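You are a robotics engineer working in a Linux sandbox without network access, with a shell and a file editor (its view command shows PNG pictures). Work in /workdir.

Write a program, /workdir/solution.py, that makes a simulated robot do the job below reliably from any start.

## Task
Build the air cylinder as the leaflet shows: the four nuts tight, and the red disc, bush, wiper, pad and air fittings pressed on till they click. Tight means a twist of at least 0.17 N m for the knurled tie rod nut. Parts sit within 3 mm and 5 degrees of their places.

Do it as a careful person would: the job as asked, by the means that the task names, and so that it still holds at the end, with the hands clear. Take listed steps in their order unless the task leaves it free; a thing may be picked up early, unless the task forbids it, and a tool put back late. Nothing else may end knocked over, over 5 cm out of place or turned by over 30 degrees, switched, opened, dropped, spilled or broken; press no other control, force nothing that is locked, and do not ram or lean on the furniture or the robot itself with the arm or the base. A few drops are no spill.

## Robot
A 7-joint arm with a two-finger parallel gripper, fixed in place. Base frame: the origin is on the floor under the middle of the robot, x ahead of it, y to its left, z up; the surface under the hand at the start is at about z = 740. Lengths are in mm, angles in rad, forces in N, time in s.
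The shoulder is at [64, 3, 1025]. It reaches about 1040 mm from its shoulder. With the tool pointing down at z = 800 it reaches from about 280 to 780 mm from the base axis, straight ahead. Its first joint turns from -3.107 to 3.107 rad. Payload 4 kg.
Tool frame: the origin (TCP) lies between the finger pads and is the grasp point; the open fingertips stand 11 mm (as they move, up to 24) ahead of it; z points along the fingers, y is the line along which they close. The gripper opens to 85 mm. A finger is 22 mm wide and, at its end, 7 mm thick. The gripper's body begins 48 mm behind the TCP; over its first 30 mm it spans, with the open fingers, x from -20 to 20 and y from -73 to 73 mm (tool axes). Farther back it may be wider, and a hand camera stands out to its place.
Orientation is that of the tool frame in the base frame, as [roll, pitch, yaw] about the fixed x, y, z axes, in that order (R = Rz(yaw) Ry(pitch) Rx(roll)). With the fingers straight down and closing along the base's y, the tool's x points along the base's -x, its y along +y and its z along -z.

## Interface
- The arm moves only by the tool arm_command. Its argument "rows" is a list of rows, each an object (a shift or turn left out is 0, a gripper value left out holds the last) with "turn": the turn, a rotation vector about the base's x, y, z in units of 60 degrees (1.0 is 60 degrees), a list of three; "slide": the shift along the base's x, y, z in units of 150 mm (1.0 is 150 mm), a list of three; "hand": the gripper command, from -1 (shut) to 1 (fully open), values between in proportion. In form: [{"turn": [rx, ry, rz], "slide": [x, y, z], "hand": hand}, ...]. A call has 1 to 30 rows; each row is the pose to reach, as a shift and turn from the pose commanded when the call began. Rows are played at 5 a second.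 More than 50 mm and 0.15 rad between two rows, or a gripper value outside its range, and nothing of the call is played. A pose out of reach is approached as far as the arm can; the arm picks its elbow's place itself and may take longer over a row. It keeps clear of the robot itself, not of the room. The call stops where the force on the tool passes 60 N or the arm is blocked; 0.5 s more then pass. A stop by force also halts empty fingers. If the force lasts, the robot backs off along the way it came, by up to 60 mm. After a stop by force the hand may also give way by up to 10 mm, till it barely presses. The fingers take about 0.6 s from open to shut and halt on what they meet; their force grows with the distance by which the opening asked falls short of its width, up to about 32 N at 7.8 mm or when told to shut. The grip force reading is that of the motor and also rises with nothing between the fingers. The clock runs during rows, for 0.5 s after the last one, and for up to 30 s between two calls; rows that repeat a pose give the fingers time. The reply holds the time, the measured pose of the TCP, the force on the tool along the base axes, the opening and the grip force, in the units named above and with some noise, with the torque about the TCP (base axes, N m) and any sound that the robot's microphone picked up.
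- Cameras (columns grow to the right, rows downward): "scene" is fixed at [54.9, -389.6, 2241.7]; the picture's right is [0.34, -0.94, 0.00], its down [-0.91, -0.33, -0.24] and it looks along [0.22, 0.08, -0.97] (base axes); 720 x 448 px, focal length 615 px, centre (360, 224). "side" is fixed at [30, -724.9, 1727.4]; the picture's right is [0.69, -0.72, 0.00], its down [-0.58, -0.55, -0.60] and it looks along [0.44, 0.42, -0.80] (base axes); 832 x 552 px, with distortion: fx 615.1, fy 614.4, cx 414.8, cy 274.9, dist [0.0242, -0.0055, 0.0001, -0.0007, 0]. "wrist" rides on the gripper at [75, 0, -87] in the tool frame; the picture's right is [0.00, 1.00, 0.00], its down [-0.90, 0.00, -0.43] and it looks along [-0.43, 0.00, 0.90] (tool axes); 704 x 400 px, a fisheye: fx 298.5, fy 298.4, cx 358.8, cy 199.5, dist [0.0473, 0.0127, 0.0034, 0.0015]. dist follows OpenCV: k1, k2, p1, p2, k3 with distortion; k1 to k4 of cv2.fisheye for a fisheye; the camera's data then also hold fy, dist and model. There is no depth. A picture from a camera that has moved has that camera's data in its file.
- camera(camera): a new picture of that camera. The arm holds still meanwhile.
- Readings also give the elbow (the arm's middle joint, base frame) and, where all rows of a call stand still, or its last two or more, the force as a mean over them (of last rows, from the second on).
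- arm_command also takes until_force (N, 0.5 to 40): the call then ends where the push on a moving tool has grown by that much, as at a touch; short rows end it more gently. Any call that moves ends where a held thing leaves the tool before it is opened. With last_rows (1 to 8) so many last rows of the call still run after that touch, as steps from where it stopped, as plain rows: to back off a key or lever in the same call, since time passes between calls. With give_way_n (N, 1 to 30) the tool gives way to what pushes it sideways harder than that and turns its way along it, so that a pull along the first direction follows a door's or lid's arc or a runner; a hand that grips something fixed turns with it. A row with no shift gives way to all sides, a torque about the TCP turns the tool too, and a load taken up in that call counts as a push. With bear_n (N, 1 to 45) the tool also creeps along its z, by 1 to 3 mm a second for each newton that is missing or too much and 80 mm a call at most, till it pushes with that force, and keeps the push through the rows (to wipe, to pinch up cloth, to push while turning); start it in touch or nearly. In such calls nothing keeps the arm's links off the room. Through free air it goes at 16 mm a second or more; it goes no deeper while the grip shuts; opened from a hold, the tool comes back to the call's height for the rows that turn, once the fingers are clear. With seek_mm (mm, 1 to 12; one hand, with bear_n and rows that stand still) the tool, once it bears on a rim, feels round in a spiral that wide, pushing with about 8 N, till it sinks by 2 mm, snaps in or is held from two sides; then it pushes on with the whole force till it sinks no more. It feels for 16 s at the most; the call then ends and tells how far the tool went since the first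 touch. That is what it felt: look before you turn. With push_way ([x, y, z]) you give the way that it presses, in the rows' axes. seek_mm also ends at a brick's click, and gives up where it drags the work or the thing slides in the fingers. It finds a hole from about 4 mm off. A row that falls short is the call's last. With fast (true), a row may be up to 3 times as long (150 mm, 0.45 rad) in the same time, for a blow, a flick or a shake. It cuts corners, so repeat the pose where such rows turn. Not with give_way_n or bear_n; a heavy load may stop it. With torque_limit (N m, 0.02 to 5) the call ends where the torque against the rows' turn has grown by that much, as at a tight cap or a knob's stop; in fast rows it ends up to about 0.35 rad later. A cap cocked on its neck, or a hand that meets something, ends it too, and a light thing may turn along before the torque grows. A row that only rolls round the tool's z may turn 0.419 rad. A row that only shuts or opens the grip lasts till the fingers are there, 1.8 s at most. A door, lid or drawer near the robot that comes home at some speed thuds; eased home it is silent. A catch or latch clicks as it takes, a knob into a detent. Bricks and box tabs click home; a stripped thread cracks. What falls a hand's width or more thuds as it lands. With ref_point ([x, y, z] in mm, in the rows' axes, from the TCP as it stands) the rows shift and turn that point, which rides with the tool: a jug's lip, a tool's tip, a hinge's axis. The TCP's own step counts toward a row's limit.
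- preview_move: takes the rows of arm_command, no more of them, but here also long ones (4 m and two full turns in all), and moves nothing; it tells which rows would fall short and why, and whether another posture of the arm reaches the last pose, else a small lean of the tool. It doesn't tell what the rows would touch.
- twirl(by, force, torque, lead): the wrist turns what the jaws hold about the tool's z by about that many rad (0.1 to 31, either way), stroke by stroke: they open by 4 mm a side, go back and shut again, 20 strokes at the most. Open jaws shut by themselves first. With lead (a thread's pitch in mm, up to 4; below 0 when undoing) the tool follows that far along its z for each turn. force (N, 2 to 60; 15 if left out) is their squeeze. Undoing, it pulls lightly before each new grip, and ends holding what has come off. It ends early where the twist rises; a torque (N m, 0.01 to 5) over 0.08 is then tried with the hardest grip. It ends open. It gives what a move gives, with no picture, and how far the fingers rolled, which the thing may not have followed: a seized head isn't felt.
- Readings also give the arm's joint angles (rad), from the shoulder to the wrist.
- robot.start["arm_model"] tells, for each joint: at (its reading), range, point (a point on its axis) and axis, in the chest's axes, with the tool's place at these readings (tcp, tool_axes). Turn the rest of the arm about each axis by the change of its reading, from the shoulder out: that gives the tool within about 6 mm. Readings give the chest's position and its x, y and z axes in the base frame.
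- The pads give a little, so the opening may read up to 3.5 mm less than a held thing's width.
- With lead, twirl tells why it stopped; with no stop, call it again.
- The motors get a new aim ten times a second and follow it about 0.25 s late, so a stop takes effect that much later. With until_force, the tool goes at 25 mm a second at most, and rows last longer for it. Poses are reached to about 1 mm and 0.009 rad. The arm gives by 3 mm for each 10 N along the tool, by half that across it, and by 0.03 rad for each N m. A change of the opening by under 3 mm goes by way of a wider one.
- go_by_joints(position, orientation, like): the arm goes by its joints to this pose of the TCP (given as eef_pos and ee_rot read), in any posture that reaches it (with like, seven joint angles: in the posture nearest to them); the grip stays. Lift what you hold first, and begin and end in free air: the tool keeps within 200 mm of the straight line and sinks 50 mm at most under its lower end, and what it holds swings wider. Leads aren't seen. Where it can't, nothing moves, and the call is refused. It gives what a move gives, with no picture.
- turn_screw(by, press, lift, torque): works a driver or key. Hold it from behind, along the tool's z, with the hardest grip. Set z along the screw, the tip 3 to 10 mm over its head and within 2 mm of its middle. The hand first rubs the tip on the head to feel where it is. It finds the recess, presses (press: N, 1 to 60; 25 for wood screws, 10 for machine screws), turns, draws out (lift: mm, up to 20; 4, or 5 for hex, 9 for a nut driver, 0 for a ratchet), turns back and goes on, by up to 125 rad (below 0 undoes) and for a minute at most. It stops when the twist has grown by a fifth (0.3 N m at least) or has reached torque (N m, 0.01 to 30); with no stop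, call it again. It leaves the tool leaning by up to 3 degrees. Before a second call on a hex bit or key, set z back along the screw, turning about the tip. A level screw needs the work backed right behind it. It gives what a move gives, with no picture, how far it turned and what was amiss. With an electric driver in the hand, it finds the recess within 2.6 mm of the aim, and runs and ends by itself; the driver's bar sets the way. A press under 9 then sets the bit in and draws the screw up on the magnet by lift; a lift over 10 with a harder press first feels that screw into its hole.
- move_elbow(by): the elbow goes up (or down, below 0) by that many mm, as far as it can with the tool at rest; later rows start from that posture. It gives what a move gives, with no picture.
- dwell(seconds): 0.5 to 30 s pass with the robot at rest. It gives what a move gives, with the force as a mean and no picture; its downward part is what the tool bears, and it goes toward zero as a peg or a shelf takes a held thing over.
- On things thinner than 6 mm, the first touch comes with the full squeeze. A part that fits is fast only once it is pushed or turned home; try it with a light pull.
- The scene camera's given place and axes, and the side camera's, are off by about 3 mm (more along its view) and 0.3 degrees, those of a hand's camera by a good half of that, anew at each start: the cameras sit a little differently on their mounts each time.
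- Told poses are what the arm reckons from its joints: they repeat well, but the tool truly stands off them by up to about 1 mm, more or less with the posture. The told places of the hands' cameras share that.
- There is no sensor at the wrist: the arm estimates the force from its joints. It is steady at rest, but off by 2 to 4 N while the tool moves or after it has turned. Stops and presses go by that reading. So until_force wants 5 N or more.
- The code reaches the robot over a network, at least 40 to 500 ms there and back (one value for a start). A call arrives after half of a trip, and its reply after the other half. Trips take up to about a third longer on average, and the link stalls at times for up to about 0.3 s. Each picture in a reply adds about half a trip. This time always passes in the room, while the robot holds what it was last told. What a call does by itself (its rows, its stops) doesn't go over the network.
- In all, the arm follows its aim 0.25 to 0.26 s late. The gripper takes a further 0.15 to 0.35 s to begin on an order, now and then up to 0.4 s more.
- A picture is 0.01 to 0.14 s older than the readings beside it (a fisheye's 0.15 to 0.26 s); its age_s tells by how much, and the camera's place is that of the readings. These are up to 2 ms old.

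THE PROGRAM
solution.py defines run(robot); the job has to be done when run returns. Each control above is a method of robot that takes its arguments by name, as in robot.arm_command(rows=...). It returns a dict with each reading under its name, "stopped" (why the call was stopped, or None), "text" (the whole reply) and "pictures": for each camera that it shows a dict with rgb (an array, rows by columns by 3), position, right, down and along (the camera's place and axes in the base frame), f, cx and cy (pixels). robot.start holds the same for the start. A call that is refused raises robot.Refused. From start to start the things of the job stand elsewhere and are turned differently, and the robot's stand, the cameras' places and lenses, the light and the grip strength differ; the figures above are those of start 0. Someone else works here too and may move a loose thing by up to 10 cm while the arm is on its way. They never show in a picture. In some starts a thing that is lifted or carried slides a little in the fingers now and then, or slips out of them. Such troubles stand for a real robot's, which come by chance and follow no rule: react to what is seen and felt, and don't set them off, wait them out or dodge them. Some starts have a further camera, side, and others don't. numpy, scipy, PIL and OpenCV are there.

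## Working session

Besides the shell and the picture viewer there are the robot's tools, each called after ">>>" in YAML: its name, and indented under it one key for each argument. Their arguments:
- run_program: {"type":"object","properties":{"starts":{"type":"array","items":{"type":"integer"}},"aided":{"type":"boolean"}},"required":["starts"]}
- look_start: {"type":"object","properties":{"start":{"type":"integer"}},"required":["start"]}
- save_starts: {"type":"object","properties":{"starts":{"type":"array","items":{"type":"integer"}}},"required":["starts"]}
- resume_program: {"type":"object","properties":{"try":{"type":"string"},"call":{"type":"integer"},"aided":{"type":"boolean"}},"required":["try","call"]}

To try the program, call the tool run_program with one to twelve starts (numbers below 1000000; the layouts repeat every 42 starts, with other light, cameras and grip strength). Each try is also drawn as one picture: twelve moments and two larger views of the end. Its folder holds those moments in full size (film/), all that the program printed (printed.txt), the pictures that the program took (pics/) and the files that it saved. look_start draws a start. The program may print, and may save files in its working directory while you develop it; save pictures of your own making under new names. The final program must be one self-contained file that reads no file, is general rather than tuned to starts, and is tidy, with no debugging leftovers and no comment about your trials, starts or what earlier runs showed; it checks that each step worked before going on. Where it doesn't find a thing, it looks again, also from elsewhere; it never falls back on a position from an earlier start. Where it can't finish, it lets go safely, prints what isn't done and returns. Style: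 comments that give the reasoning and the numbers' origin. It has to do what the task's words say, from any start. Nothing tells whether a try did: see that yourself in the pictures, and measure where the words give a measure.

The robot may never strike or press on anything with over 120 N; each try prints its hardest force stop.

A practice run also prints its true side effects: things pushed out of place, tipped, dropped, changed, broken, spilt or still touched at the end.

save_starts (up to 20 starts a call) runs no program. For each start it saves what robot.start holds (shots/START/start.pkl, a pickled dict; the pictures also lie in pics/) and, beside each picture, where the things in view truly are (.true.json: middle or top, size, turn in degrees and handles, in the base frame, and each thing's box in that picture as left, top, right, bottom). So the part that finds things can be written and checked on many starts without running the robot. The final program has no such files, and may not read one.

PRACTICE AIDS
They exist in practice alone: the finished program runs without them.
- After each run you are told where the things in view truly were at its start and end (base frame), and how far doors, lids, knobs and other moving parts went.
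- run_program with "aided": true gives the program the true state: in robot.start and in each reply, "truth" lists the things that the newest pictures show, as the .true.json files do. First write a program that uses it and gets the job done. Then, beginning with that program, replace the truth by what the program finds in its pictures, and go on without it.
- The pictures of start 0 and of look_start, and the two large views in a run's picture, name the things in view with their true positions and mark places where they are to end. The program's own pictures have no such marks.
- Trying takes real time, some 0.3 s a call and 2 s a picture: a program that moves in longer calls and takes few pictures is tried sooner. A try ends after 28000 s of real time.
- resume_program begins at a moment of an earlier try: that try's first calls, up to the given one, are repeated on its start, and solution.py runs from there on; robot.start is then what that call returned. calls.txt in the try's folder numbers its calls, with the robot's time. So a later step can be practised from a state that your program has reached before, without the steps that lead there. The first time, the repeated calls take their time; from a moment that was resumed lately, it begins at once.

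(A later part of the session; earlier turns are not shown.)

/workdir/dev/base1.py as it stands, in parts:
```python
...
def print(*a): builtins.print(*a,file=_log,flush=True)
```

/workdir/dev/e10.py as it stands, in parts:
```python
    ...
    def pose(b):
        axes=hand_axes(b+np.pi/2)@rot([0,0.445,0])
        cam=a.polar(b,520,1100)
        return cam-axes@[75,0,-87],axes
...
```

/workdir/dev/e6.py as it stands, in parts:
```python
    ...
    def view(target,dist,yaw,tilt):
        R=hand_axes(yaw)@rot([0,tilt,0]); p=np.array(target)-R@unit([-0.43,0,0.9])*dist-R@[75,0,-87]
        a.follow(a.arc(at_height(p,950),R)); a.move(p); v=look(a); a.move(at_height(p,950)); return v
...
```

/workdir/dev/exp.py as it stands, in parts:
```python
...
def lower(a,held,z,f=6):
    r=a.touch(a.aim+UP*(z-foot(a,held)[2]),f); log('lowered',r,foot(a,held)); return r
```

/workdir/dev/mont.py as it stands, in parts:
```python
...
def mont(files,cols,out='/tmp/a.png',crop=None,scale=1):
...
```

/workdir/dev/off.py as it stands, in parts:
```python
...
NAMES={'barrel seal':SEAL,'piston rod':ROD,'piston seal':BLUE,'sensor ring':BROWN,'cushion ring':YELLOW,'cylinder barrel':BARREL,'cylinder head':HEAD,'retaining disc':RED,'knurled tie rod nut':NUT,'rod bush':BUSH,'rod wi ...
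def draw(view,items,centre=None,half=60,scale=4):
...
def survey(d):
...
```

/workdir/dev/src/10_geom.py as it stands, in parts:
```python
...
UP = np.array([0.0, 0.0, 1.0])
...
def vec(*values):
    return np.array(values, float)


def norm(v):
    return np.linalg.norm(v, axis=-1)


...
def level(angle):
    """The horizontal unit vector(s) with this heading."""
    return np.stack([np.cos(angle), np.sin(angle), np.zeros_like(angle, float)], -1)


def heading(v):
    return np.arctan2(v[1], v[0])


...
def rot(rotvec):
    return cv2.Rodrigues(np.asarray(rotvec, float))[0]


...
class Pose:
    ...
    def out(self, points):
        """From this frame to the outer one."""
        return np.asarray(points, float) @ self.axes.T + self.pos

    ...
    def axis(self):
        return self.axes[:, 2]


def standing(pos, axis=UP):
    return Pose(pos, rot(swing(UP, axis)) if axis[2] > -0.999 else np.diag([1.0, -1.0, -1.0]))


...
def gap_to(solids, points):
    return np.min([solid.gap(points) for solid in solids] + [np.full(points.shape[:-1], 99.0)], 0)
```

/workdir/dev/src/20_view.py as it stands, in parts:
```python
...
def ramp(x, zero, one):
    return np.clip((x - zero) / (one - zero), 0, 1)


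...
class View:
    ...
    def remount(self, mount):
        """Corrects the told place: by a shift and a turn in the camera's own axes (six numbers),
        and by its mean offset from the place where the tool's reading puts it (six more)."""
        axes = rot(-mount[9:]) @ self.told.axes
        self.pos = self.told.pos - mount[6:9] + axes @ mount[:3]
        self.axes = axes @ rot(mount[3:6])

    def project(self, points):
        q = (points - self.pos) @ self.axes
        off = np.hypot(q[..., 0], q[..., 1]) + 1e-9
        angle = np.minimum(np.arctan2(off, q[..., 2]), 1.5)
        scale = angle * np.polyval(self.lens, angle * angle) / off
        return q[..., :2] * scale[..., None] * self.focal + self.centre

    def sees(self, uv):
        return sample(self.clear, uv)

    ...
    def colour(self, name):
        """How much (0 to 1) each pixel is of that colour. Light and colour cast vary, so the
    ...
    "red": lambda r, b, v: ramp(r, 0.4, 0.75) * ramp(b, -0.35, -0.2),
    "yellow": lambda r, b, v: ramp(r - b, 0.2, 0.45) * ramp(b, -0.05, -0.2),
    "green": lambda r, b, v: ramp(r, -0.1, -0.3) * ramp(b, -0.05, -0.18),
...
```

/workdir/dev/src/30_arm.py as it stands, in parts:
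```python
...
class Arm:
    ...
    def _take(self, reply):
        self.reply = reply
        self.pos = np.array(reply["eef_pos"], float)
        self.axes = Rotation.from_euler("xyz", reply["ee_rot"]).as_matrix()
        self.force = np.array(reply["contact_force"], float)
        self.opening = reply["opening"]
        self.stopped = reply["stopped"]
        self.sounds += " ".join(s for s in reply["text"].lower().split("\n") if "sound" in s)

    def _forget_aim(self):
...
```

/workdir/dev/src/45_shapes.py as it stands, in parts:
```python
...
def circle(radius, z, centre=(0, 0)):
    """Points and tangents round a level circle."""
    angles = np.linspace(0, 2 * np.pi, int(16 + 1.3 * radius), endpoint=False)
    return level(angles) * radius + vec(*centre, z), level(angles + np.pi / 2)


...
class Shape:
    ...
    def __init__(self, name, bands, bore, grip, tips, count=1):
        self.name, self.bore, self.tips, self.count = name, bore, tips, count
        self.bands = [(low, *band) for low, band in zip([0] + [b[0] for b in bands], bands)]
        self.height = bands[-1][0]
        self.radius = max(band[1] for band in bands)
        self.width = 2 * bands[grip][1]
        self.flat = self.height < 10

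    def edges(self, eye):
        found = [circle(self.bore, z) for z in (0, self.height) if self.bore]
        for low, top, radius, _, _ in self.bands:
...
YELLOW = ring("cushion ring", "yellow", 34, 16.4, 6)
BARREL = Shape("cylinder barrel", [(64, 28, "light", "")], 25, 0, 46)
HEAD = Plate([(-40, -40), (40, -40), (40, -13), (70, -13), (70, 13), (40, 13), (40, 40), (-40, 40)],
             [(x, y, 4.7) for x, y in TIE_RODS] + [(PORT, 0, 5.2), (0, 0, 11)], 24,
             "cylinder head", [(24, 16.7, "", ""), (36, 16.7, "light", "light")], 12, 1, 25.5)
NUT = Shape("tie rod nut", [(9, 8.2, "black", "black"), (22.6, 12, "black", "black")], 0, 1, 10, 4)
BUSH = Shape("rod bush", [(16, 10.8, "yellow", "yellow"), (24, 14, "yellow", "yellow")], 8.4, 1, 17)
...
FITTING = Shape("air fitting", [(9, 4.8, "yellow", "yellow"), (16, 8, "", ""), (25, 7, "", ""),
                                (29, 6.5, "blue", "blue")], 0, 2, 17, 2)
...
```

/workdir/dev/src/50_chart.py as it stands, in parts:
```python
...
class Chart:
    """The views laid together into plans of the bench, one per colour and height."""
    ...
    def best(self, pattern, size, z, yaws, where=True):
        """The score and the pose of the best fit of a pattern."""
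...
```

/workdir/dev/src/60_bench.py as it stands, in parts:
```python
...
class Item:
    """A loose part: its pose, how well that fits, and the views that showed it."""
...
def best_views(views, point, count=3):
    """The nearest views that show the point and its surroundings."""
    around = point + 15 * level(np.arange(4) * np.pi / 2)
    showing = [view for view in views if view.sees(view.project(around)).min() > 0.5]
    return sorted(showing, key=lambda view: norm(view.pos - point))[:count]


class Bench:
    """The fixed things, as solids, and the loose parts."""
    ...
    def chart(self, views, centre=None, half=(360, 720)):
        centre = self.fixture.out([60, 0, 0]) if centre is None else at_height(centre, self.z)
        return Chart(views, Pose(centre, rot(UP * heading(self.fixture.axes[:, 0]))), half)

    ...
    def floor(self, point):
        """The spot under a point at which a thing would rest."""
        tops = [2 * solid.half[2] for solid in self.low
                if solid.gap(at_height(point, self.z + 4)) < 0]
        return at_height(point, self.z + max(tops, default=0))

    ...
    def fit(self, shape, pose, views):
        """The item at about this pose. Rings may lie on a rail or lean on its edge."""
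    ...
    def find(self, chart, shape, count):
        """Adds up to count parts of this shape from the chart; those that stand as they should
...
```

```bash
cd /workdir/dev; cat src/50_chart.py src/55_fixture.py src/60_bench.py
```

```text
# ---------------------------------------------------------------------------------------------
# Charts of the bench, and finding things in them
# ---------------------------------------------------------------------------------------------

class Chart:
    """The views laid together into plans of the bench, one per colour and height."""

    RES = 2.0  # mm per cell; the finest thing to be found, the barrel's rim, is 3 mm wide

    def __init__(self, views, frame, half):
        self.views, self.frame = views, frame
        spans = [np.arange(-h, h + 1, self.RES) for h in half]
        self.points = frame.out(np.stack(np.meshgrid(*spans, [0.0], indexing="ij"), -1)[:, :, 0])
        self._looks, self._plans = {}, {}

    def _look(self, view, z):
        """The cells that a view shows at under 60 degrees, their pixels and their weights."""
        steep = (view.pos[2] - self.frame.pos[2] - z) / norm(self.points + UP * z - view.pos)
        cells = steep > 0.5
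        uv = view.project(self.points[cells] + UP * z).astype(np.float32)
        clear = sample(cv2.erode(view.clear, np.ones((13, 13), np.uint8)), uv)
        return cells, uv, (clear * (2 * steep[cells]) ** 14).astype(np.float32)

    def plan(self, colour, z):
        if z not in self._looks:
            self._looks[z] = [self._look(view, z) for view in self.views]
        if (colour, z) not in self._plans:
            total, weights = np.zeros((2,) + self.points.shape[:2], np.float32)
            for view, (cells, uv, weight) in zip(self.views, self._looks[z]):
                total[cells] += weight * sample(view.colour(colour), uv)
                weights[cells] += weight
            self._plans[colour, z] = total / (weights + 0.01)
        return self._plans[colour, z]

    def match(self, pattern, size, z, yaw):
        """Per cell, how well (up to 1) a pattern fits there. pattern maps points within size of
        its origin to a list of (colour, where it is, where it is not)."""
        span = np.arange(-int(size / self.RES), int(size / self.RES) + 1) * self.RES
        points = np.stack(np.meshgrid(span, span, [0.0], indexing="ij"), -1).reshape(-1, 3)
        layers = pattern(points @ rot(UP * yaw))
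        return sum(cv2.filter2D(self.plan(colour, z), -1,
                                (on / on.sum() - off / off.sum()).reshape(len(span), -1),
                                borderType=cv2.BORDER_CONSTANT)
                   for colour, on, off in layers) / len(layers)

    def best(self, pattern, size, z, yaws, where=True):
        """The score and the pose of the best fit of a pattern."""
        found = []
        for yaw in yaws:
            score = self.match(pattern, size, z, yaw) * where
            cell = np.unravel_index(score.argmax(), score.shape)
            found.append((score[cell], Pose(self.points[cell], self.frame.axes @ rot(UP * yaw))))
        return max(found, key=lambda fit: fit[0])


def within(points, half_x, half_y, centre=(0, 0)):
    return (abs(points[..., 0] - centre[0]) < half_x) & (abs(points[..., 1] - centre[1]) < half_y)


def fixture_pattern(p):
    base = within(p, 40, 40) | within(p, 13, 15, (0, 55))
    plate = within(p, 64, 84)
    return [("black", plate & ~base, within(p, 80, 100) & ~plate), ("light", base, plate & ~base)]


def rail_pattern(p):
    frame = within(p, 12, 123) & ~within(p, 7, 111)
    return [("light", frame, within(p, 19, 135) & ~frame)]


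def block_pattern(p):
    return [("light", within(p, 30, 112), within(p, 38, 124) & ~within(p, 30, 112))]


def leaflet_pattern(p):
    """Its lower edge, along y, with the bench's mat before it and past its ends."""
    sheet = within(p, 6, 212, (6, 0))
    return [("mat", within(p, 12, 240) & ~sheet, sheet)]


def part_pattern(shape, pose):
    """How a part at this pose looks from far above."""
    def pattern(p):
        seen = shape.cast(pose.into(UP * 1e4), pose.into(p))[1]
        seen = seen.reshape(int(len(p) ** 0.5), -1)
        if abs(pose.axis[2]) < 0.5:
            seen[seen == ""] = "light"
        return [(colour, seen == colour, (seen != colour) & (seen != "")
                 & ndimage.binary_dilation(seen == colour, iterations=3))
                for colour in COLOURS if np.sum(seen == colour) > 8]
    return pattern


def sightings(chart, shape, axis, where):
    """Rough poses at which the chart shows something like the part resting with this axis."""
    pose = shape.resting(np.zeros(3), axis)
    low, top, radius, _, _ = max(shape.bands[::-1], key=lambda band: band[2] * bool(band[3]))
    lying = abs(axis[2]) < 0.5
    z = 24 if shape is HEAD else (pose.out(UP * shape.height / 2)[2] if lying else
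                                  max(pose.out(UP * low)[2], pose.out(UP * top)[2]))
    z = min((8, 16, 24, 64), key=lambda h: abs(h - z - 0.1))  # few heights, so plans are shared
    count = 1 if shape.round and not lying else 48 if shape in (HEAD, ROD) else 16
    yaws = np.arange(count) * 2 * np.pi / count
    size = 80 if shape is HEAD else np.hypot(shape.radius, lying * shape.height / 2) + 8
    scores = np.array([chart.match(part_pattern(shape, pose), size, z, yaw) for yaw in yaws])
    score = scores.max(0) * where
    peaks = np.argwhere((score == ndimage.maximum_filter(score, 9)) & (score > 0.2))
    peaks = sorted(map(tuple, peaks), key=lambda cell: -score[cell])
    return [(score[cell], Pose(chart.points[cell], chart.frame.axes
                               @ rot(UP * yaws[scores[(..., *cell)].argmax()])) * pose)
            for cell in peaks]


# ---------------------------------------------------------------------------------------------
# The fixture, and the hand camera's true place
# ---------------------------------------------------------------------------------------------

# The fixture's frame has its origin on the bench under the cylinder's axis and y toward the base's
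# port. Its measures, like those of the parts, were triangulated from close pictures.
SCREWS = vec(*[(x, y, 12.6) for x in (56, -56) for y in (76, -76)])


def find_screw(view, near, reach):
    """Pixel of the bright ring of a screw head (8 mm, with a 3.4 mm socket), or None."""
    res = 0.25
    span = np.arange(-reach - 7, reach + 7.01, res)
    grid = near + np.stack([*np.meshgrid(span, span), np.zeros((len(span),) * 2)], -1)
    r = np.hypot(*np.mgrid[-28:29, -28:29]) * res
    ring = cv2.GaussianBlur(((r > 1.7) & (r < 4)).astype(np.float32), (0, 0), 3)
    match = cv2.matchTemplate(sample(view.rgb, view.project(grid)).mean(2), ring,
                              cv2.TM_CCOEFF_NORMED)
    _, best, _, (col, row) = cv2.minMaxLoc(match)
    labels, _ = ndimage.label(match > best - 0.05)
    row, col = ndimage.center_of_mass((match - best + 0.05) * (labels == labels[row, col]))
    uv = view.project(near + vec(col * res - reach, row * res - reach, 0))
    return uv if best > 0.82 and view.sees(uv) > 0.5 else None


def calibrate(views, fixture, mount, height_known):
    """Fits the fixture's pose and the camera's mount to the plate's screws in several views."""
    x = np.r_[fixture.pos, rotvec_of(fixture.axes), mount]
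    start = np.r_[fixture.pos, 0, 0, x[5], np.zeros(6)]
    # Spreads of what is known beforehand; the mount's are those of the robot's description.
    spread = vec(20, 20, 0.02 if height_known else 2, 0.002, 0.002, 1, 3, 3, 3, *[0.004] * 3)
    for reach in (10, 3):
        found = []
        for view in views:
            view.remount(x[6:])
            for screw in SCREWS:
                uv = find_screw(view, Pose(x[:3], rot(x[3:6])).out(screw), reach)
                if uv is not None:
                    found.append((view, screw, uv))

        def misses(x):
            for view in views:
                view.remount(x[6:])
            pose = Pose(x[:3], rot(x[3:6]))
            pixels = [(view.project(pose.out(screw)) - uv) / 0.25 for view, screw, uv in found]
            return np.concatenate(pixels + [(x - start) / spread])

        fit = least_squares(misses, x, loss="soft_l1", x_scale=np.minimum(spread, 1))
        x = fit.x
    good = int((norm(fit.fun[:-12].reshape(-1, 2)) < 3).sum())
    log('calib', x[:3], x[3:6]*1000, x[6:9], x[9:]*1000, good, len(found), fit.fun[:-12].std()/4)  # DEV
    return Pose(x[:3], rot(x[3:6])), x[6:], good


# ---------------------------------------------------------------------------------------------
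# What is where on the bench
# ---------------------------------------------------------------------------------------------

# Large parts first: what lies inside one of them (a dark bore, say) is not a nut.
PARTS = [HEAD, BARREL, PAD, ROD, RED, BLUE, BROWN, BUSH, YELLOW, WIPER, SEAL, NUT, FITTING]


class Item:
    """A loose part: its pose, how well that fits, and the views that showed it."""

    def __init__(self, shape, pose, views):
        self.shape, self.pose, self.views = shape, pose, views
        self.score = likeness(shape, pose, views)[0]
        self.middle = pose.out(UP * shape.height / 2)
        self.solids = shape.solids(pose)


def best_views(views, point, count=3):
    """The nearest views that show the point and its surroundings."""
    around = point + 15 * level(np.arange(4) * np.pi / 2)
    showing = [view for view in views if view.sees(view.project(around)).min() > 0.5]
    return sorted(showing, key=lambda view: norm(view.pos - point))[:count]


class Bench:
    """The fixed things, as solids, and the loose parts."""

    def __init__(self, fixture, views):
        self.fixture, self.z, self.items = fixture, fixture.pos[2], []
        chart = self.chart(views)
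        cells = fixture.into(chart.points)
        # Rails and block are screwed on square to the fixture; the leaflet's stand is not.
        rail = chart.best(rail_pattern, 140, 8, [0])[1]
        other = chart.best(rail_pattern, 140, 8, [0], abs(rail.into(chart.points)[..., 0]) > 40)[1]
        block = chart.best(block_pattern, 135, 24, [0], within(cells, 150, 500))[1]
        self.leaflet = chart.best(leaflet_pattern, 245, 4, np.arange(-0.45, 0.46, 0.025),
                                  within(cells, 130, 300, (220, 0)))[1]
        self.low = [Solid(rail, (12, 124), 0, 8), Solid(other, (12, 124), 0, 8),
                    Solid(block, (30, 113), 0, 22), Solid(fixture, (64, 84), 0, 10),
                    Solid(fixture, (60, 13), 0, 22), Solid(fixture, (40, 40), 0, 32),
                    Solid(fixture * Pose([0, 55, 0]), (13, 15), 0, 32)]
        # The sheet leans back by half a radian and stands 260 mm high.
        self.tall = [Solid(self.leaflet * Pose([0, 0, 0], rot([0, 0.46, 0])) * Pose([27, 0, 0]),
                           (30, 222), 0, 310)]
        self.tall += [Solid(fixture * Pose([x, y, 0]), [4], 0, 131) for x, y in TIE_RODS]
        self.mat = self._mat_outline(chart)

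    def _mat_outline(self, chart):
        labels, _ = ndimage.label(ndimage.binary_opening(chart.plan("mat", 4) > 0.7, iterations=4))
        mat = labels == np.bincount(labels[labels > 0]).argmax()
        corners = self.fixture.into(chart.points[mat])
        return np.percentile(corners, 0.05, 0), np.percentile(corners, 99.95, 0)

    def chart(self, views, centre=None, half=(360, 720)):
        centre = self.fixture.out([60, 0, 0]) if centre is None else at_height(centre, self.z)
        return Chart(views, Pose(centre, rot(UP * heading(self.fixture.axes[:, 0]))), half)

    def open_mat(self, points, margin=0.0):
        """Whether points are over the mat and not behind the leaflet, whose drawings mislead."""
        p, q = self.fixture.into(points)[..., :2], self.leaflet.into(points)
        return (np.all((p > self.mat[0][:2] + margin) & (p < self.mat[1][:2] - margin), -1)
                & ~((q[..., 0] > -margin) & (abs(q[..., 1]) < 215 + margin)))

    def floor(self, point):
        """The spot under a point at which a thing would rest."""
        tops = [2 * solid.half[2] for solid in self.low
                if solid.gap(at_height(point, self.z + 4)) < 0]
        return at_height(point, self.z + max(tops, default=0))

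    def solids(self, but=None):
        return self.low + self.tall + [s for i in self.items if i is not but for s in i.solids]

    def fit(self, shape, pose, views):
        """The item at about this pose. Rings may lie on a rail or lean on its edge."""
        middle = pose.out(UP * shape.height / 2)
        spot = at_height(middle, self.z)
        guesses = [pose, Pose(pose.pos + UP * (self.floor(middle)[2] - pose.pos[2]
                                               - shape.lowest(pose.axis)), pose.axes)]
        if shape.flat and gap_to(self.low, spot + UP * 4) < shape.radius + 3:
            guesses += [shape.resting(spot, unit(UP + level(a) * rise / shape.radius))
                        for a in np.arange(8) * np.pi / 4 + heading(self.fixture.axes[:, 0])
                        for rise in (4.5, 7.5)]
        elif shape is HEAD or abs(pose.axis[2]) < 0.5:
            guesses += [Pose(middle, rot(UP * a)) * Pose(-middle) * guesses[1]
                        for a in np.arange(-2, 3) * (0.03 if shape in (HEAD, ROD) else 0.1)]
        shifts = vec(*[(x, y, 0) for x in range(-3, 4) for y in range(-3, 4)]) * 1.3
        scores = np.array([likeness(shape, guess, views, shifts) for guess in guesses])
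        guess, shift = np.unravel_index(scores.argmax(), scores.shape)
        pose = refine(shape, Pose(shifts[shift]) * guesses[guess], views, (5, 5, 2), 0.1)
        return Item(shape, self.at_rest(shape, pose, views), views)

    def at_rest(self, shape, pose, views):
        """A part that stands about square on its floor does so exactly, which sharpens the fit."""
        axis = UP * np.sign(pose.axis[2])
        middle = pose.out(UP * shape.height / 2)
        exact = shape.resting(self.floor(middle), axis)
        if (angle_between(axis, pose.axis) > (0.09 if shape.flat else 0.2)
                or abs(exact.out(UP * shape.height / 2)[2] - middle[2]) > 4):
            return pose
        exact.axes = rot(swing(pose.axis, axis)) @ pose.axes
        return refine(shape, exact, views, (5, 5, 0.05), 0.0005, (2.5, 1.5))

    def find(self, chart, shape, count):
        """Adds up to count parts of this shape from the chart; those that stand as they should
        are by far the most usual, so other attitudes are only tried where those don't convince."""
        where, found = self.open_mat(chart.points), []
        taken = self.solids()
        for axis in shape.attitudes():
            tried = 0
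            for score, pose in sightings(chart, shape, axis, where):
                middle = pose.out(UP * shape.height / 2)
                views = best_views(chart.views, middle)
                pose = Pose(UP * (self.floor(middle)[2] - self.z)) * pose
                if views and is_free(shape, pose, taken) and self.may_be_loose(shape, middle):
                    item = self.fit(shape, pose, views)
                    found.append((item.score + 0.5 * score, item))
                    tried += 1
                if tried > count + 2 or sum(merit > 1.05 for merit, _ in found) >= count:
                    break
            if sum(merit > 1.05 for merit, _ in found) >= count:
                break
        added = []
        log('   find', shape.name, ' '.join('%.2f/%.2f@%d,%d,%d' % (m, i.score, *i.middle[:2], np.degrees(np.arccos(min(1,i.pose.axis[2])))) for m, i in sorted(found, key=lambda f: -f[0])[:count + 2]))  # DEV
        for merit, item in sorted(found, key=lambda fit: -fit[0]):
            if merit > 0.55 and len(added) < count and is_free(shape, item.pose, self.solids()):
                added.append(item)
                self.items.append(item)
        return added

    def may_be_loose(self, shape, point):
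        """Not on the cylinder itself, and not in the block's dark holes."""
        return not (within(self.fixture.into(point), 44, 44) or self.floor(point)[2] > self.z + 15)


def is_free(shape, pose, solids):
    return gap_to(solids, pose.out(np.outer([0.2, 0.5, 0.9], UP * shape.height))).min() > 0
```

```bash
cd /workdir/dev; cat devlog.py lg off.py det.py e10.py; cat mont.py; ls ../runs
```

```text
# dev-only logging
import builtins, pickle, time as _time
np.set_printoptions(precision=2,suppress=True,linewidth=200)
_log=open('log.txt','w')
def log(*a): builtins.print(*a,file=_log,flush=True)
_STD=('time_s','eef_pos','ee_rot','contact_force','torque','opening','grip_force','joint angles','elbow','chest','joints allow','mean force')
_call=Arm.call; NCALL=[0]
def _logged(self,control,**k):
    r=_call(self,control,**k); NCALL[0]+=1
    if control!='camera':
        y,l=yaw_and_lean(self.axes)
        log('  #%d'%NCALL[0],control if control!='arm_command' else len(k['rows']),{a:b for a,b in k.items() if a not in('rows','like','position','orientation')} or '',r['eef_pos'],'yaw %.3f lean %.3f %.3f'%(y,l[0],l[1]),'F',r['contact_force'],'o',r['opening'],r['grip_force'],'q3',r['joint angles'][2],'t',r['time_s'],r['stopped'] or '',[l for l in r['text'].split('\n') if not l.startswith(_STD) and l!=r['stopped']] or '')
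    else:
        from PIL import Image
        log('  #%d pic'%NCALL[0])
        p=dict(r['pictures'][k['camera']]); p['pose']=(self.pos,self.axes,self.opening); p['truth']=r.get('truth')
        Image.fromarray(p.pop('rgb')).save('p%04d.png'%NCALL[0],compress_level=1); pickle.dump(p,open('p%04d.pkl'%NCALL[0],'wb'))
    return r
Arm.call=_logged
#!/bin/bash
# lg [run-dir] : compact log of newest run
d=${1:-$(ls -d /workdir/runs/*/ | tail -1)}
grep -v " pic$" $d/log.txt | sed -e 's/q3 [-0-9.]* //' -e 's/the force on the tool changed by as much as was asked[^[]*/FORCE /' | cut -c1-${W:-330}
import glob,pickle,json,sys,os,time
sys.path.insert(0,"/workdir/dev")
from PIL import Image
for _f in sorted(glob.glob('/workdir/dev/src/*.py')): exec(compile(open(_f).read(),_f,'exec'))
np.set_printoptions(precision=2,suppress=True,linewidth=200)
from mont import mont
log=print
def lv(f,mount=np.zeros(12)):
    p=pickle.load(open(f[:-4]+'.pkl','rb')); p['rgb']=np.array(Image.open(f[:-4]+'.png').convert('RGB')); v=View(p,Pose(*p['pose'][:2]),p['pose'][2],mount); v.truth=p.get('truth'); v.file=f; return v
NAMES={'barrel seal':SEAL,'piston rod':ROD,'piston seal':BLUE,'sensor ring':BROWN,'cushion ring':YELLOW,'cylinder barrel':BARREL,'cylinder head':HEAD,'retaining disc':RED,'knurled tie rod nut':NUT,'rod bush':BUSH,'rod wiper ring':WIPER,'pressure pad':PAD,'air fitting':FITTING}
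def draw(view,items,centre=None,half=60,scale=4):
    c=np.round(view.project(items[0][1].out(UP*items[0][0].height/2) if centre is None else centre)).astype(int)
    M=np.array([[scale,0,scale*(half-c[0])],[0,scale,scale*(half-c[1])]],float)
    im=cv2.warpAffine(view.rgb.astype(np.uint8),M,(int(2*half*scale),)*2,flags=cv2.INTER_CUBIC)
    for s,p in items:
        for q in view.project(p.out(s.outline(p.into(view.pos))[0])):
            cv2.circle(im,tuple(int(round(k)) for k in M@[*q,1]),1,(255,0,255),-1)
    return im

SURVEYS=[0,2,3,4,5,7,10,11,13,14,23,31]
def survey(d):
    if isinstance(d,int): d='019_start%d'%d
    V=[lv(f) for f in sorted(glob.glob('/workdir/runs/%s/p0*.png'%d))[:13]]
    m=np.r_[np.zeros(6),np.mean([v.offset for v in V],0)]
    T={}
    for v in V:
        v.remount(m)
        for t in v.truth or []: T[(t['name'],tuple(t['centre']))]=t
    return V,list(T.values())
exec(open('/workdir/dev/off.py').read())
M6=vec(0.6,0.5,-1.2,-0.0023,0.0017,0.001)
def check(b,T,n):
    out=[]
    for it in b.items:
        c=it.middle+(it.pose.axes[:,0]*15 if it.shape is HEAD else 0)
        t=min([t for t in T if NAMES.get(t['name']) is it.shape],key=lambda t:norm(t['centre']-c)); e=c-t['centre']; tl=np.degrees(angle_between(it.pose.axis,UP))
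        if (norm(e)>2.5 or abs(tl-t['tilt'])>3 or it.score<0.5) and not (it.shape is FITTING and norm(e)>30 and it.score>.6): out.append('%s e=%s tilt %.0f/%d s=%.2f'%(it.shape.name,e.round(1),tl,t['tilt'],it.score))
    print(n,len(b.items),'; '.join(out))
for n in [int(a) for a in sys.argv[2:]] or SURVEYS:
    V,T=survey(n); t0=time.time(); m=np.r_[M6,np.mean([v.offset for v in V],0)]
    for v in V: v.remount(m)
    s,F=Chart(V,Pose([400,0,740]),(450,800)).best(fixture_pattern,130,16,np.arange(-1.2,1.21,0.1))
    F=Pose(F.pos,rot(UP*round(heading(F.axes[:,0])/np.pi*4)*np.pi/4))
    b=Bench(F,V); c=b.chart(V); t1=time.time()
    log=print if sys.argv[1]=='v' else (lambda *a: print(n,*a) if a[1] in sys.argv[1].split(',') else None)
    for s in PARTS: b.find(c,s,s.count)
    check(b,T,'%d (%.0f+%.0fs)'%(n,t1-t0,time.time()-t1))
def run(robot):
    t0=_time.time()
    a=Arm(robot)
    pickle.dump(robot.start['truth'],open('truth.pkl','wb'))
    def pose(b):
        axes=hand_axes(b+np.pi/2)@rot([0,0.445,0])
        cam=a.polar(b,520,1100)
        return cam-axes@[75,0,-87],axes
    bs=np.radians(np.arange(-96,97,16))
    b0=a.bearing(a.pos)
    a.straighten(a.polar(b0,400,1100),hand_axes(b0+np.pi/2))
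    for b in (bs if b0<0 else bs[::-1]):
        a.follow(a.arc(*pose(b))); a.call('camera',camera='wrist')
    log('real',t0,_time.time()-t0)
import sys,glob
from PIL import Image, ImageDraw
def mont(files,cols,out='/tmp/a.png',crop=None,scale=1):
    ims=[Image.open(f).convert('RGB') if isinstance(f,str) else Image.fromarray(f) for f in files]
    if crop: ims=[m.crop(crop) for m in ims]
    ims=[m.resize((int(m.width*scale),int(m.height*scale)),Image.LANCZOS) for m in ims]
    w=max(m.width for m in ims);h=max(m.height for m in ims)
    W=Image.new('RGB',(w*cols,h*((len(ims)+cols-1)//cols)))
    for i,m in enumerate(ims):
        if isinstance(files[i],str): ImageDraw.Draw(m).text((2,2),files[i].split('/')[-1][:-4],fill=(255,255,0))
        W.paste(m,(i%cols*w,i//cols*h))
    W.save(out)
if __name__=='__main__':
    cols=int(sys.argv[1]); scale=float(sys.argv[2]); crop=None if sys.argv[3]=='-' else tuple(map(int,sys.argv[3].split(',')))
    mont(sys.argv[4:],cols,crop=crop,scale=scale)
003_start0
004_start0
005_start11
005_start14
005_start22
005_start23
006_start22
007_start22
008_start22
009_start22
010_start22
011_start22
012_start22
013_start22
014_start22
015_start22
016_start22
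017_start22
018_start22
019_start0
019_start10
019_start11
019_start13
019_start14
019_start2
019_start23
019_start3
019_start31
019_start4
019_start5
019_start7
020_start22
```

```bash
cd /workdir/dev; cat exp.py; cat e9.py | head -80
```

```text
MOUNT=vec(0.61,0.34,-0.71,-0.00212,0.00186,0.00126)
F=Pose([509.54,-50.89,740.3])
NAMES={'barrel seal':SEAL,'piston rod':ROD,'piston seal':BLUE,'sensor ring':BROWN,'cushion ring':YELLOW,'cylinder barrel':BARREL,'cylinder head':HEAD,'retaining disc':RED,'knurled tie rod nut':NUT,'rod bush':BUSH,'rod wiper ring':WIPER,'pressure pad':PAD,'air fitting':FITTING}
T0=pickle.load(open('/workdir/runs/006_start22/start.pkl','rb'))['truth']
def look(a,s=None):
    r=a.call('camera',camera='wrist')
    for t in r.get('truth',[]):
        if NAMES.get(t['name']) is s and norm((t['centre']-F.pos)[:2])<80: log('TRUTH',t['name'],np.array(t['centre'])-[510,-50,740],'foot',t['foot_top_z'][0]-740,'tilt',t['tilt'],'yaw',t['yaw'])
    return View(r['pictures']['wrist'],a.pos,a.axes,a.opening,MOUNT)
def go(a,p,R,z=1000,opening=None):
    w=a.line(at_height(a.aim,max(z,a.aim[2]))); w+=a.arc(at_height(p,z),R,w[-1]); w+=a.line(p,start=w[-1]); a.follow(w,opening)
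def pick(a,s,yaw,i=0,axis=UP,at=None):
    t=[t for t in T0 if NAMES[t['name']] is s][i]; c=np.array(t['centre'] if at is None else at)+[-0.5,-0.9,0.3]; p=standing(c-axis*s.height/2,axis)
    if s is HEAD: p=Pose(p.pos-15*level(np.radians(t['yaw'])),rot(UP*np.radians(t['yaw'])))
    log('PICK',s.name)
    go(a,at_height(p.pos,900),hand_axes(yaw),z=960 if a.radius(c)<680 else 950,opening=s.width+12); v=[look(a)]
    p=refine(s,p,v,spread=(5,5,0.5),tilt=0.1 if axis[2]<1 else 0.002)
    R=hand_axes(yaw,swing(UP,p.axis)); tcp=lambda p:p.out(UP*(s.tips+tip_ahead(s.width)))
    a.move(tcp(p)+p.axis*(s.height-s.tips+10),R); v.append(look(a))
    p=refine(s,p,v,spread=(5,5,0.5),tilt=0.1 if axis[2]<1 else 0.002)
    R=hand_axes(yaw,swing(UP,p.axis)); a.move(tcp(p),R,step=10); a.set_opening(s.width-10)
    held=Pose(a.pos,a.axes).inverse()*p; held.pos[1]=0
    log('held prior',held.pos,held.axis); inhand(a,s,held)
    a.move(a.aim+UP*30,step=15)
    return held
def inhand(a,s,held):
    v=look(a); t=Pose(a.pos,a.axes); p=refine(s,t*held,[v],spread=(2,2,0.3),tilt=0.02); h=t.inverse()*p
    log('held',h.pos,h.axis*1000,likeness(s,p,[v])); return h
def over(a,s,held,xy,z,yaw,ztravel=1000):
    R=hand_axes(yaw); go(a,F.out([*xy,z])-R@held.pos,R,ztravel); held=inhand(a,s,held)
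    a.settle(F.out([*xy,z])-R@held.pos,R); return held
def foot(a,held): return F.into(Pose(a.pos,a.axes).out(held.pos))
def lower(a,held,z,f=6):
    r=a.touch(a.aim+UP*(z-foot(a,held)[2]),f); log('lowered',r,foot(a,held)); return r
def run(robot):
    a=Arm(robot); a.opening_asked=34; s=NUT; NUT.tips=14.5
    def tq(): log('   TQ',a.reply['torque'],a.reply.get('mean force'))
    def lk(xy):
        for t in a.call('camera',camera='wrist')['truth']:
            if NAMES.get(t['name']) is NUT and norm((t['centre']-F.out([*xy,0]))[:2])<8: log('TRUTH',t['foot_top_z'][0]-740,t['yaw'])
    a.move(a.aim+UP*50); a.straighten(F.out([0,0,240]),hand_axes(0))
    for i,xy in ((0,(30,30)),(1,(30,-30)),(2,(-30,30))):
        h=pick(a,s,0,i); y=2.356; h=over(a,s,h,xy,138,y,980); lower(a,h,110); lk(xy)
        p=a.aim.copy(); b=a.bearing(p); y0=y; left=35.5
        while left>0.01:
            d=min(left,y0-(b-2.9)); n=int(d/0.43)+1
            ok=a.play([(p-UP*0.2*d*k/n,hand_axes(y0-d*k/n)) for k in list(range(1,n+1))+[n]],fast=True); left-=d; p=p-UP*0.2*d; y0-=d
            tq(); a.set_opening(31); tq()
            if not ok or left<=0.01: break
            n=int((b+2.9-y0)/0.43)+1
            a.play([(p,hand_axes(y0+(b+2.9-y0)*k/n)) for k in list(range(1,n+1))+[n]],fast=True); y0=b+2.9; a.set_opening(14)
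        lk(xy)
        a.move(a.aim+UP*50)
    for i,xy in enumerate(TIE_RODS):
        y=2.356; R=hand_axes(y); p=F.out([*xy,156])
        a.follow(a.arc(F.out([*xy,200]),R),opening=32); a.settle(p,R); tq(); a.set_opening(0); tq()
        for k in range(14 if i<2 else 7):
            y-=0.25 if i<2 else 0.5; a.move(p,hand_axes(y)); tq(); lk(xy)
        a.set_opening(32); tq(); lk(xy)
        a.move(a.aim+UP*50)
    for s,z0,z1,xy in ((BUSH,172,110,(0,0)),(WIPER,172,130,(0,0)),(PAD,172,145,(0,0)),(FITTING,135,103,(0,-58))):
        h=pick(a,s,0); h=over(a,s,h,xy,z0,-1.57,980); lower(a,h,z1); look(a,s)
        for f in (10,15,20):
            if 'heard' in a.reply: break
            lower(a,h,z1,f); look(a,s)
        a.set_opening(s.width+8); a.move(at_height(a.aim,980)); look(a,s)
```

View /workdir/start0/pics/000_scene.png

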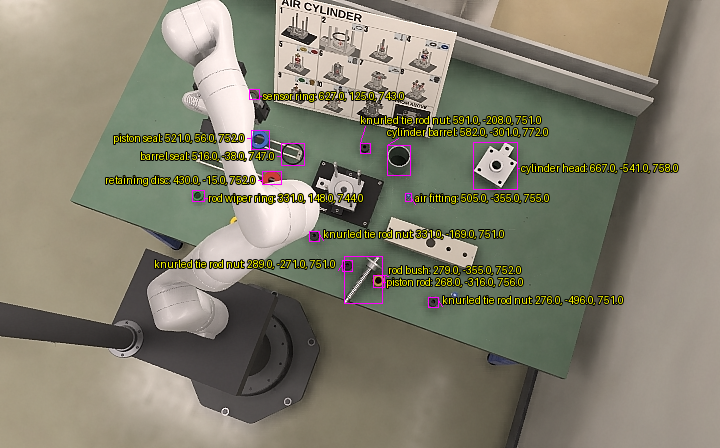

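```bash
cd /workdir/dev; python - <<'E'
import re
p='src/60_bench.py'; s=open(p).read()
s=s.replace('''def best_views(views, point, count=3):
    """The nearest views that show the point and its surroundings."""
    around = point + 15 * level(np.arange(4) * np.pi / 2)
    showing = [view for view in views if view.sees(view.project(around)).min() > 0.5]
    return sorted(showing, key=lambda view: norm(view.pos - point))[:count]
''','''def best_views(views, shape, pose, count=3):
    """The nearest views that show most of a part."""
    points = pose.out(shape.cloud)
    showing = [view for view in views if view.sees(view.project(points)).mean() > 0.9]
    return sorted(showing, key=lambda view: norm(view.pos - pose.pos))[:count]
''')
s=s.replace("views = best_views(chart.views, middle)\n                pose = Pose(UP * (self.floor(middle)[2] - self.z)) * pose\n","pose = Pose(UP * (self.floor(middle)[2] - self.z)) * pose\n                views = best_views(chart.views, shape, pose)\n")
s=s.replace("found.append((item.score + 0.5 * score, item))","found.append((item.score + 0.5 * score - 0.15 * (axis[2] < -0.5), item))")
s=s.replace('''    return gap_to(solids, pose.out(np.outer([0.2, 0.5, 0.9], UP * shape.height))).min() > 0''','''    """Whether a part at this pose keeps out of the solids, but for the error of a rough fit."""
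    core = np.outer(np.arange(2, shape.height, 4), UP)
    return (gap_to(solids, pose.out(core)).min() > 0 or shape.flat) and np.mean(
        gap_to(solids, pose.out(shape.cloud)) < -1) < 0.3''')
open(p,'w').write(s)
p='src/45_shapes.py'; s=open(p).read()
s=s.replace('''        self.flat = self.height < 10
''','''        self.flat = self.height < 10
        self.cloud = np.concatenate([circle(radius, z)[0] for low, top, radius, _, _ in self.bands
                                     for z in np.linspace(low, top, int((top - low) / 8) + 2)])
''')
s=s.replace('25, 0, 46)','25, 0, 54)').replace('0, 1, 10, 4)','0, 1, 14.5, 4)')
open(p,'w').write(s)
p='src/30_arm.py'; s=open(p).read()
s=s.replace('''self.sounds += " ".join(s for s in reply["text"].lower().split("\\n") if "sound" in s)''','''self.sounds += reply.get("heard") or ""''')
open(p,'w').write(s)
E
(OMP_NUM_THREADS=1 python det.py x 0 2 3 4 5 7 > /tmp/d1 2>&1 &  OMP_NUM_THREADS=1 python det.py x 10 11 13 14 23 31 > /tmp/d2 2>&1; wait); cat /tmp/d1 /tmp/d2
```

```text
0 (4+10s) 17 pressure pad e=[ 4.   0.2 -0. ] tilt 0/0 s=0.84; piston rod e=[-0.3 -2.1 -0.1] tilt 100/99 s=0.38; retaining disc e=[ 1.1 -0.3 -1.6] tilt 9/0 s=0.85; sensor ring e=[ 1.9  0.5 -4.9] tilt 3/0 s=0.97; rod bush e=[ 1.2 -0.4 -4.8] tilt 1/0 s=0.43; barrel seal e=[ 1.8 -0.1 -2.6] tilt 11/11 s=0.84
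2 (4+9s) 17 cylinder head e=[4.4 0.4 0. ] tilt 0/0 s=0.78; cylinder barrel e=[ 5.7 -0.5  0. ] tilt 0/0 s=0.78; pressure pad e=[ 2.2  1.2 -0. ] tilt 0/0 s=0.88; piston seal e=[2.  1.8 0. ] tilt 0/0 s=0.88; sensor ring e=[2.1 2.  0. ] tilt 0/0 s=0.96; rod wiper ring e=[1.6 0.7 0.3] tilt 7/0 s=0.87; barrel seal e=[2.3 1.2 0. ] tilt 0/0 s=0.81; tie rod nut e=[2.9 1.4 0.3] tilt 0/0 s=0.95; air fitting e=[ 2.8 -1.3 -0.5] tilt 0/0 s=0.88
3 (4+8s) 17 
4 (3+7s) 17 cylinder head e=[ 2.2 -1.7  0. ] tilt 0/0 s=0.76; cylinder barrel e=[ 1.2 -2.6  0. ] tilt 0/0 s=0.94; piston rod e=[ 0.1 -3.3  0.6] tilt 100/99 s=0.37; piston seal e=[2.4 0.  1.4] tilt 14/16 s=0.77; sensor ring e=[3.8 1.2 0. ] tilt 0/0 s=0.87; tie rod nut e=[ 2.2 -1.7  0.3] tilt 0/0 s=0.88
5 (4+10s) 17 cylinder head e=[-0.5 19.5 -0. ] tilt 0/0 s=0.61
7 (3+7s) 17 cylinder head e=[ 1.7 -3.9 -0. ] tilt 0/0 s=0.71; cylinder barrel e=[ 0.8 -2.9 -0. ] tilt 0/0 s=0.78; pressure pad e=[ 3.6 -2.3 -0. ] tilt 0/0 s=0.83; piston rod e=[ 2.4 -3.3  0.5] tilt 0/0 s=0.74; retaining disc e=[ 3.6 -2.5 -0.9] tilt 11/0 s=0.81; piston seal e=[ 3.3 -2.8 -0. ] tilt 0/0 s=0.89; sensor ring e=[ 3.5 -2.5  0. ] tilt 0/0 s=0.93; rod bush e=[ 3.2 -3.8 -0. ] tilt 0/0 s=0.60; cushion ring e=[ 3.7 -1.5 -0.2] tilt 16/0 s=0.45; rod wiper ring e=[ 3.9 -1.9 -0. ] tilt 0/0 s=0.87; barrel seal e=[ 4.  -2.4 -1.9] tilt 9/7 s=0.82; tie rod nut e=[ 4.1 -0.5  0.3] tilt 0/0 s=0.85; tie rod nut e=[ 3.3 -2.3  0.3] tilt 0/0 s=0.82; tie rod nut e=[ 3.  -3.6  0.3] tilt 0/0 s=0.84; tie rod nut e=[ 1.8 -3.2  0.3] tilt 0/0 s=0.80; air fitting e=[ 1.4 -3.5 -0.5] tilt 0/0 s=0.75
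10 (4+8s) 17 cylinder barrel e=[-2.  -1.5 -0. ] tilt 0/0 s=0.93; piston rod e=[-1.  -3.  -0.1] tilt 101/99 s=0.37; retaining disc e=[-1.2 -2.6 -0. ] tilt 0/0 s=0.85; sensor ring e=[-1.9 -2.9 -0. ] tilt 0/0 s=0.96; rod bush e=[-2.2 -1.5 -0. ] tilt 0/0 s=0.64; cushion ring e=[ 0.6 -1.9  1. ] tilt 0/28 s=0.46; barrel seal e=[-1.2 -2.3 -1.3] tilt 12/11 s=0.92; tie rod nut e=[-1.3 -2.1  0.3] tilt 0/0 s=0.93; tie rod nut e=[-2.  -2.4  0.3] tilt 0/0 s=0.88; tie rod nut e=[-2.  -2.2  0.3] tilt 0/0 s=0.85; air fitting e=[-2.7 -0.1 -0.5] tilt 0/0 s=0.83
11 (4+12s) 16 cylinder head e=[-0.4  3.1 -0. ] tilt 0/0 s=0.95; sensor ring e=[-3.6  0.2 -0. ] tilt 0/0 s=0.95; barrel seal e=[-1.9  1.6 -1.7] tilt 11/10 s=0.86; tie rod nut e=[0.4 3.2 0.3] tilt 0/0 s=0.95; tie rod nut e=[1.2 2.  1.5] tilt 94/0 s=0.51
13 (3+9s) 17 cylinder head e=[3.  1.6 0. ] tilt 0/0 s=0.61; sensor ring e=[1.4 2.8 0. ] tilt 0/0 s=0.92; rod bush e=[1.2 0.  0. ] tilt 0/0 s=0.45; cushion ring e=[0.5 1.  0. ] tilt 0/0 s=0.49; tie rod nut e=[2.4 1.  0.3] tilt 0/0 s=0.93; tie rod nut e=[2.2 1.2 0.3] tilt 0/0 s=0.83
14 (3+6s) 17 cylinder head e=[0.8 3.5 0. ] tilt 0/0 s=0.84; pressure pad e=[-2.7  0.4  0. ] tilt 0/0 s=0.85; piston rod e=[-2.7  1.   0.5] tilt 0/0 s=0.72; piston seal e=[-1.6  2.4  0. ] tilt 0/0 s=0.91; sensor ring e=[-1.5  2.5  0. ] tilt 0/0 s=0.97; rod bush e=[ 1.1  2.7 -0. ] tilt 0/0 s=0.55; cushion ring e=[ 479.7 -444.6   -0.9] tilt 7/0 s=0.59; rod wiper ring e=[-2.2  1.8  0. ] tilt 0/0 s=0.93; barrel seal e=[-1.3  1.7  1.6] tilt 12/12 s=0.84; tie rod nut e=[1.3 3.  0.3] tilt 0/0 s=0.98; tie rod nut e=[-1.3  3.3  0.3] tilt 0/0 s=0.83; tie rod nut e=[-2.6  0.2  0.3] tilt 0/0 s=0.78
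23 (3+12s) 17 retaining disc e=[-0.5 -0.1  0.2] tilt 7/0 s=0.81; cushion ring e=[-0.9 -0.2 -0.3] tilt 18/0 s=0.41; rod wiper ring e=[-0.6 -0.  -0.3] tilt 6/0 s=0.78; air fitting e=[-0.6 -0.5  1.6] tilt 94/90 s=0.62
31 (3+8s) 17 cylinder head e=[-12.1  13.6  -0. ] tilt 0/0 s=0.63; pressure pad e=[ 0.6 -2.5 -0. ] tilt 0/0 s=0.81; retaining disc e=[ 3.1 -0.2  0. ] tilt 0/0 s=0.72; rod bush e=[ 3.  -0.7  0. ] tilt 0/0 s=0.54; cushion ring e=[3.6 0.7 0. ] tilt 0/0 s=0.49; rod wiper ring e=[2.9 0.6 0. ] tilt 0/0 s=0.73; tie rod nut e=[ 3.1 -1.1  0.3] tilt 0/0 s=0.87; tie rod nut e=[ 1.9 -1.8  0.3] tilt 0/0 s=0.85; tie rod nut e=[ 2.4 -2.1  0.3] tilt 0/0 s=0.80; tie rod nut e=[ 2.8 -0.6  0.3] tilt 0/0 s=0.73; air fitting e=[ 2.9 -1.5 -0.5] tilt 0/0 s=0.78
```

```bash
cd /workdir/dev; cat > /tmp/y.py <<'E'
exec(open('/workdir/dev/off.py').read())
ims=[]
for n in (0,7,10,13,14,23):
    V,T=survey(n)
    for name in ('cushion ring','rod bush','air fitting'):
        t=[t for t in T if t['name']==name][0]; s=NAMES[name]; c=np.array(t['centre'],float)
        v=best_views(V,s,standing(c-UP*s.height/2))[0]
        uv=np.round(v.project(c)).astype(int); sl=np.s_[uv[1]-24:uv[1]+24,uv[0]-24:uv[0]+24]
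        v.colour('yellow'); r,b,g=v._colours['tones'][:,sl[0],sl[1]]
        print(n,name,np.percentile(r-b,[80,90,95,99]))
        ims+=[v.rgb[sl].astype(np.uint8),np.dstack([v.colour('yellow')[sl]*255,np.clip((r-b)*200,0,255),np.clip((r-b)*200,0,255)]).astype(np.uint8)]
mont(ims,6,scale=3)
E
python /tmp/y.py
```

```text
0 cushion ring [0.3  1.02 1.17 1.26]
0 rod bush [0.6  1.03 1.08 1.36]
0 air fitting [-0.   -0.    0.    0.01]
7 cushion ring [0.89 1.03 1.06 1.15]
7 rod bush [0.41 1.04 1.13 1.35]
7 air fitting [0.   0.01 0.01 0.09]
10 cushion ring [0.79 0.87 0.9  1.08]
10 rod bush [0.46 0.82 1.   1.38]
10 air fitting [0.   0.   0.01 0.07]
13 cushion ring [0.8  1.15 1.22 1.26]
13 rod bush [0.51 1.03 1.09 1.24]
13 air fitting [0.   0.01 0.01 0.02]
14 cushion ring [0.95 1.24 1.32 1.41]
14 rod bush [0.54 1.01 1.1  1.4 ]
14 air fitting [0.03 0.05 0.05 0.06]
23 cushion ring [0.83 0.98 1.01 1.14]
23 rod bush [0.51 1.01 1.07 1.14]
23 air fitting [0.01 0.03 0.09 0.86]
```

View /tmp/a.png

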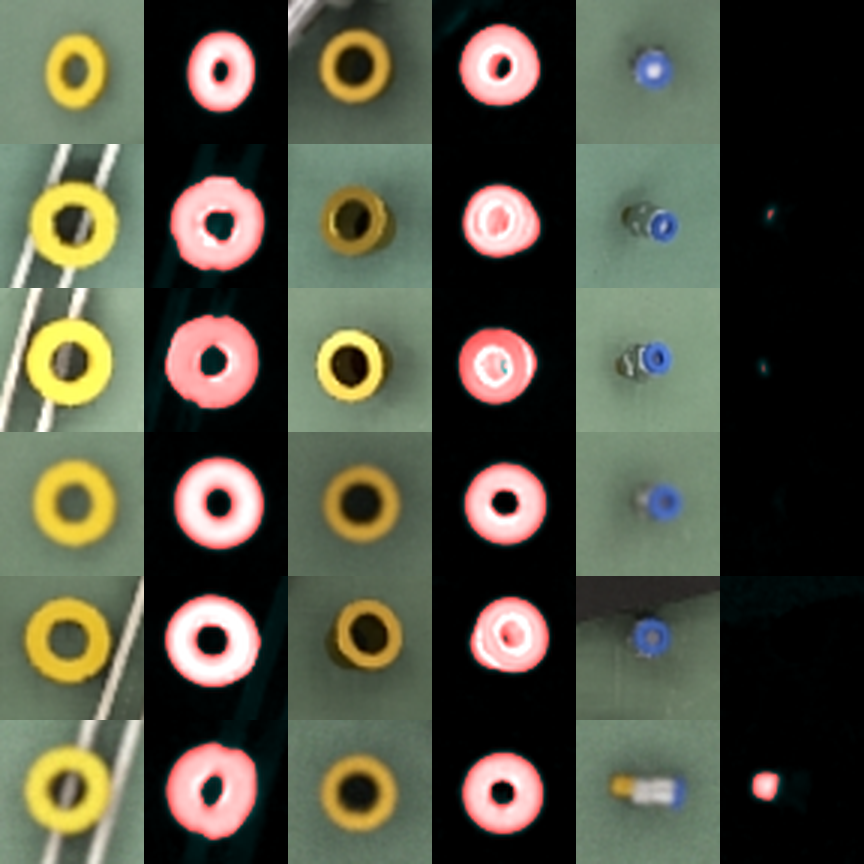

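```bash
cd /workdir/dev; python - <<'E'
p='src/20_view.py'; s=open(p).read()
s=s.replace('''ramp(r - b, 0.2, 0.45) * ramp(b, -0.05, -0.2),''','''ramp(r - b, 0.4, 0.75) * ramp(b, -0.1, -0.3) * ramp(v, -1.4, -0.9),''')
open(p,'w').write(s)
E
cat > /tmp/y.py <<'E'
exec(open('/workdir/dev/off.py').read())
M6=vec(0.6,0.5,-1.2,-0.0023,0.0017,0.001)
ims=[]
for n in (5,31,11,13):
    V,T=survey(n); m=np.r_[M6,np.mean([v.offset for v in V],0)]
    for v in V: v.remount(m)
    s,F=Chart(V,Pose([400,0,740]),(450,800)).best(fixture_pattern,130,16,np.arange(-1.2,1.21,0.1))
    F=Pose(F.pos,rot(UP*round(heading(F.axes[:,0])/np.pi*4)*np.pi/4))
    b=Bench(F,V); c=b.chart(V)
    if n==11:
        for s in PARTS: b.find(c,s,s.count)
        print([(t['name'],t['centre'],t['tilt']) for t in T if 'fitt' in t['name'] or 'nut' in t['name']],F.pos)
        its=[i for i in b.items if i.shape is NUT and i.score<.6]
        t=[t for t in T if 'fitt' in t['name']][0]; p=standing(np.array(t['centre'])-UP*14.5); its.append(Item(FITTING,p,best_views(V,FITTING,p)))
    else: its=b.find(c,HEAD,1); print([(t['centre'],t['yaw']) for t in T if 'head' in t['name']],np.degrees(heading(its[0].pose.axes[:,0])))
    for it in its: ims+=[draw(v,[(it.shape,it.pose)],half=70,scale=2) for v in it.views[:2]]
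mont(ims,4)
E
python /tmp/y.py
```

```text
   find cylinder head 0.88/0.61@654,-288,0 0.22/0.08@822,245,0 0.21/0.09@646,-339,0
[([644.0, -298.0, 758.0], -131.0)] 139.27345642227223
   find cylinder head 0.89/0.63@791,161,0 0.22/0.08@207,1054,0 0.22/0.10@543,861,0
[([789.0, 148.0, 758.0], -92.0)] 177.5600680052496
   find cylinder head 1.32/0.95@153,-689,0
   find cylinder barrel 1.35/0.99@16,-497,0
   find pressure pad 1.33/0.93@472,-76,0
   find piston rod 0.53/0.29@186,-328,100 0.50/0.25@385,-611,95 0.48/0.25@426,-559,100
   find retaining disc 1.24/0.85@426,-240,0
   find piston seal 1.26/0.89@561,-270,16
   find sensor ring 1.37/0.95@666,-248,0
   find rod bush 1.22/0.86@441,-413,0
   find cushion ring 1.28/0.92@437,-161,0
   find rod wiper ring 1.21/0.86@521,-198,0
   find barrel seal 1.17/0.86@472,-319,10
   find tie rod nut 1.29/0.95@56,-714,0 1.25/0.88@205,-576,0 1.12/0.87@205,-576,171 1.09/0.90@57,-719,179 1.02/0.78@174,-263,0 0.92/0.64@171,-260,87
   find air fitting 1.36/0.96@111,-411,0 1.16/0.88@274,-452,0
[('knurled tie rod nut', [223.0, -292.0, 751.0], 0), ('knurled tie rod nut', [175.0, -264.0, 751.0], 0), ('knurled tie rod nut', [206.0, -579.0, 751.0], 0), ('knurled tie rod nut', [56.0, -718.0, 751.0], 0), ('air fitting', [275.0, -454.0, 765.0], 0)] [ 324. -394.  740.]
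   find cylinder head 0.87/0.61@828,186,0 0.22/0.06@801,172,0 0.22/0.08@589,745,0
[([812.0, 178.0, 758.0], -153.0)] -153.1965040158997
```

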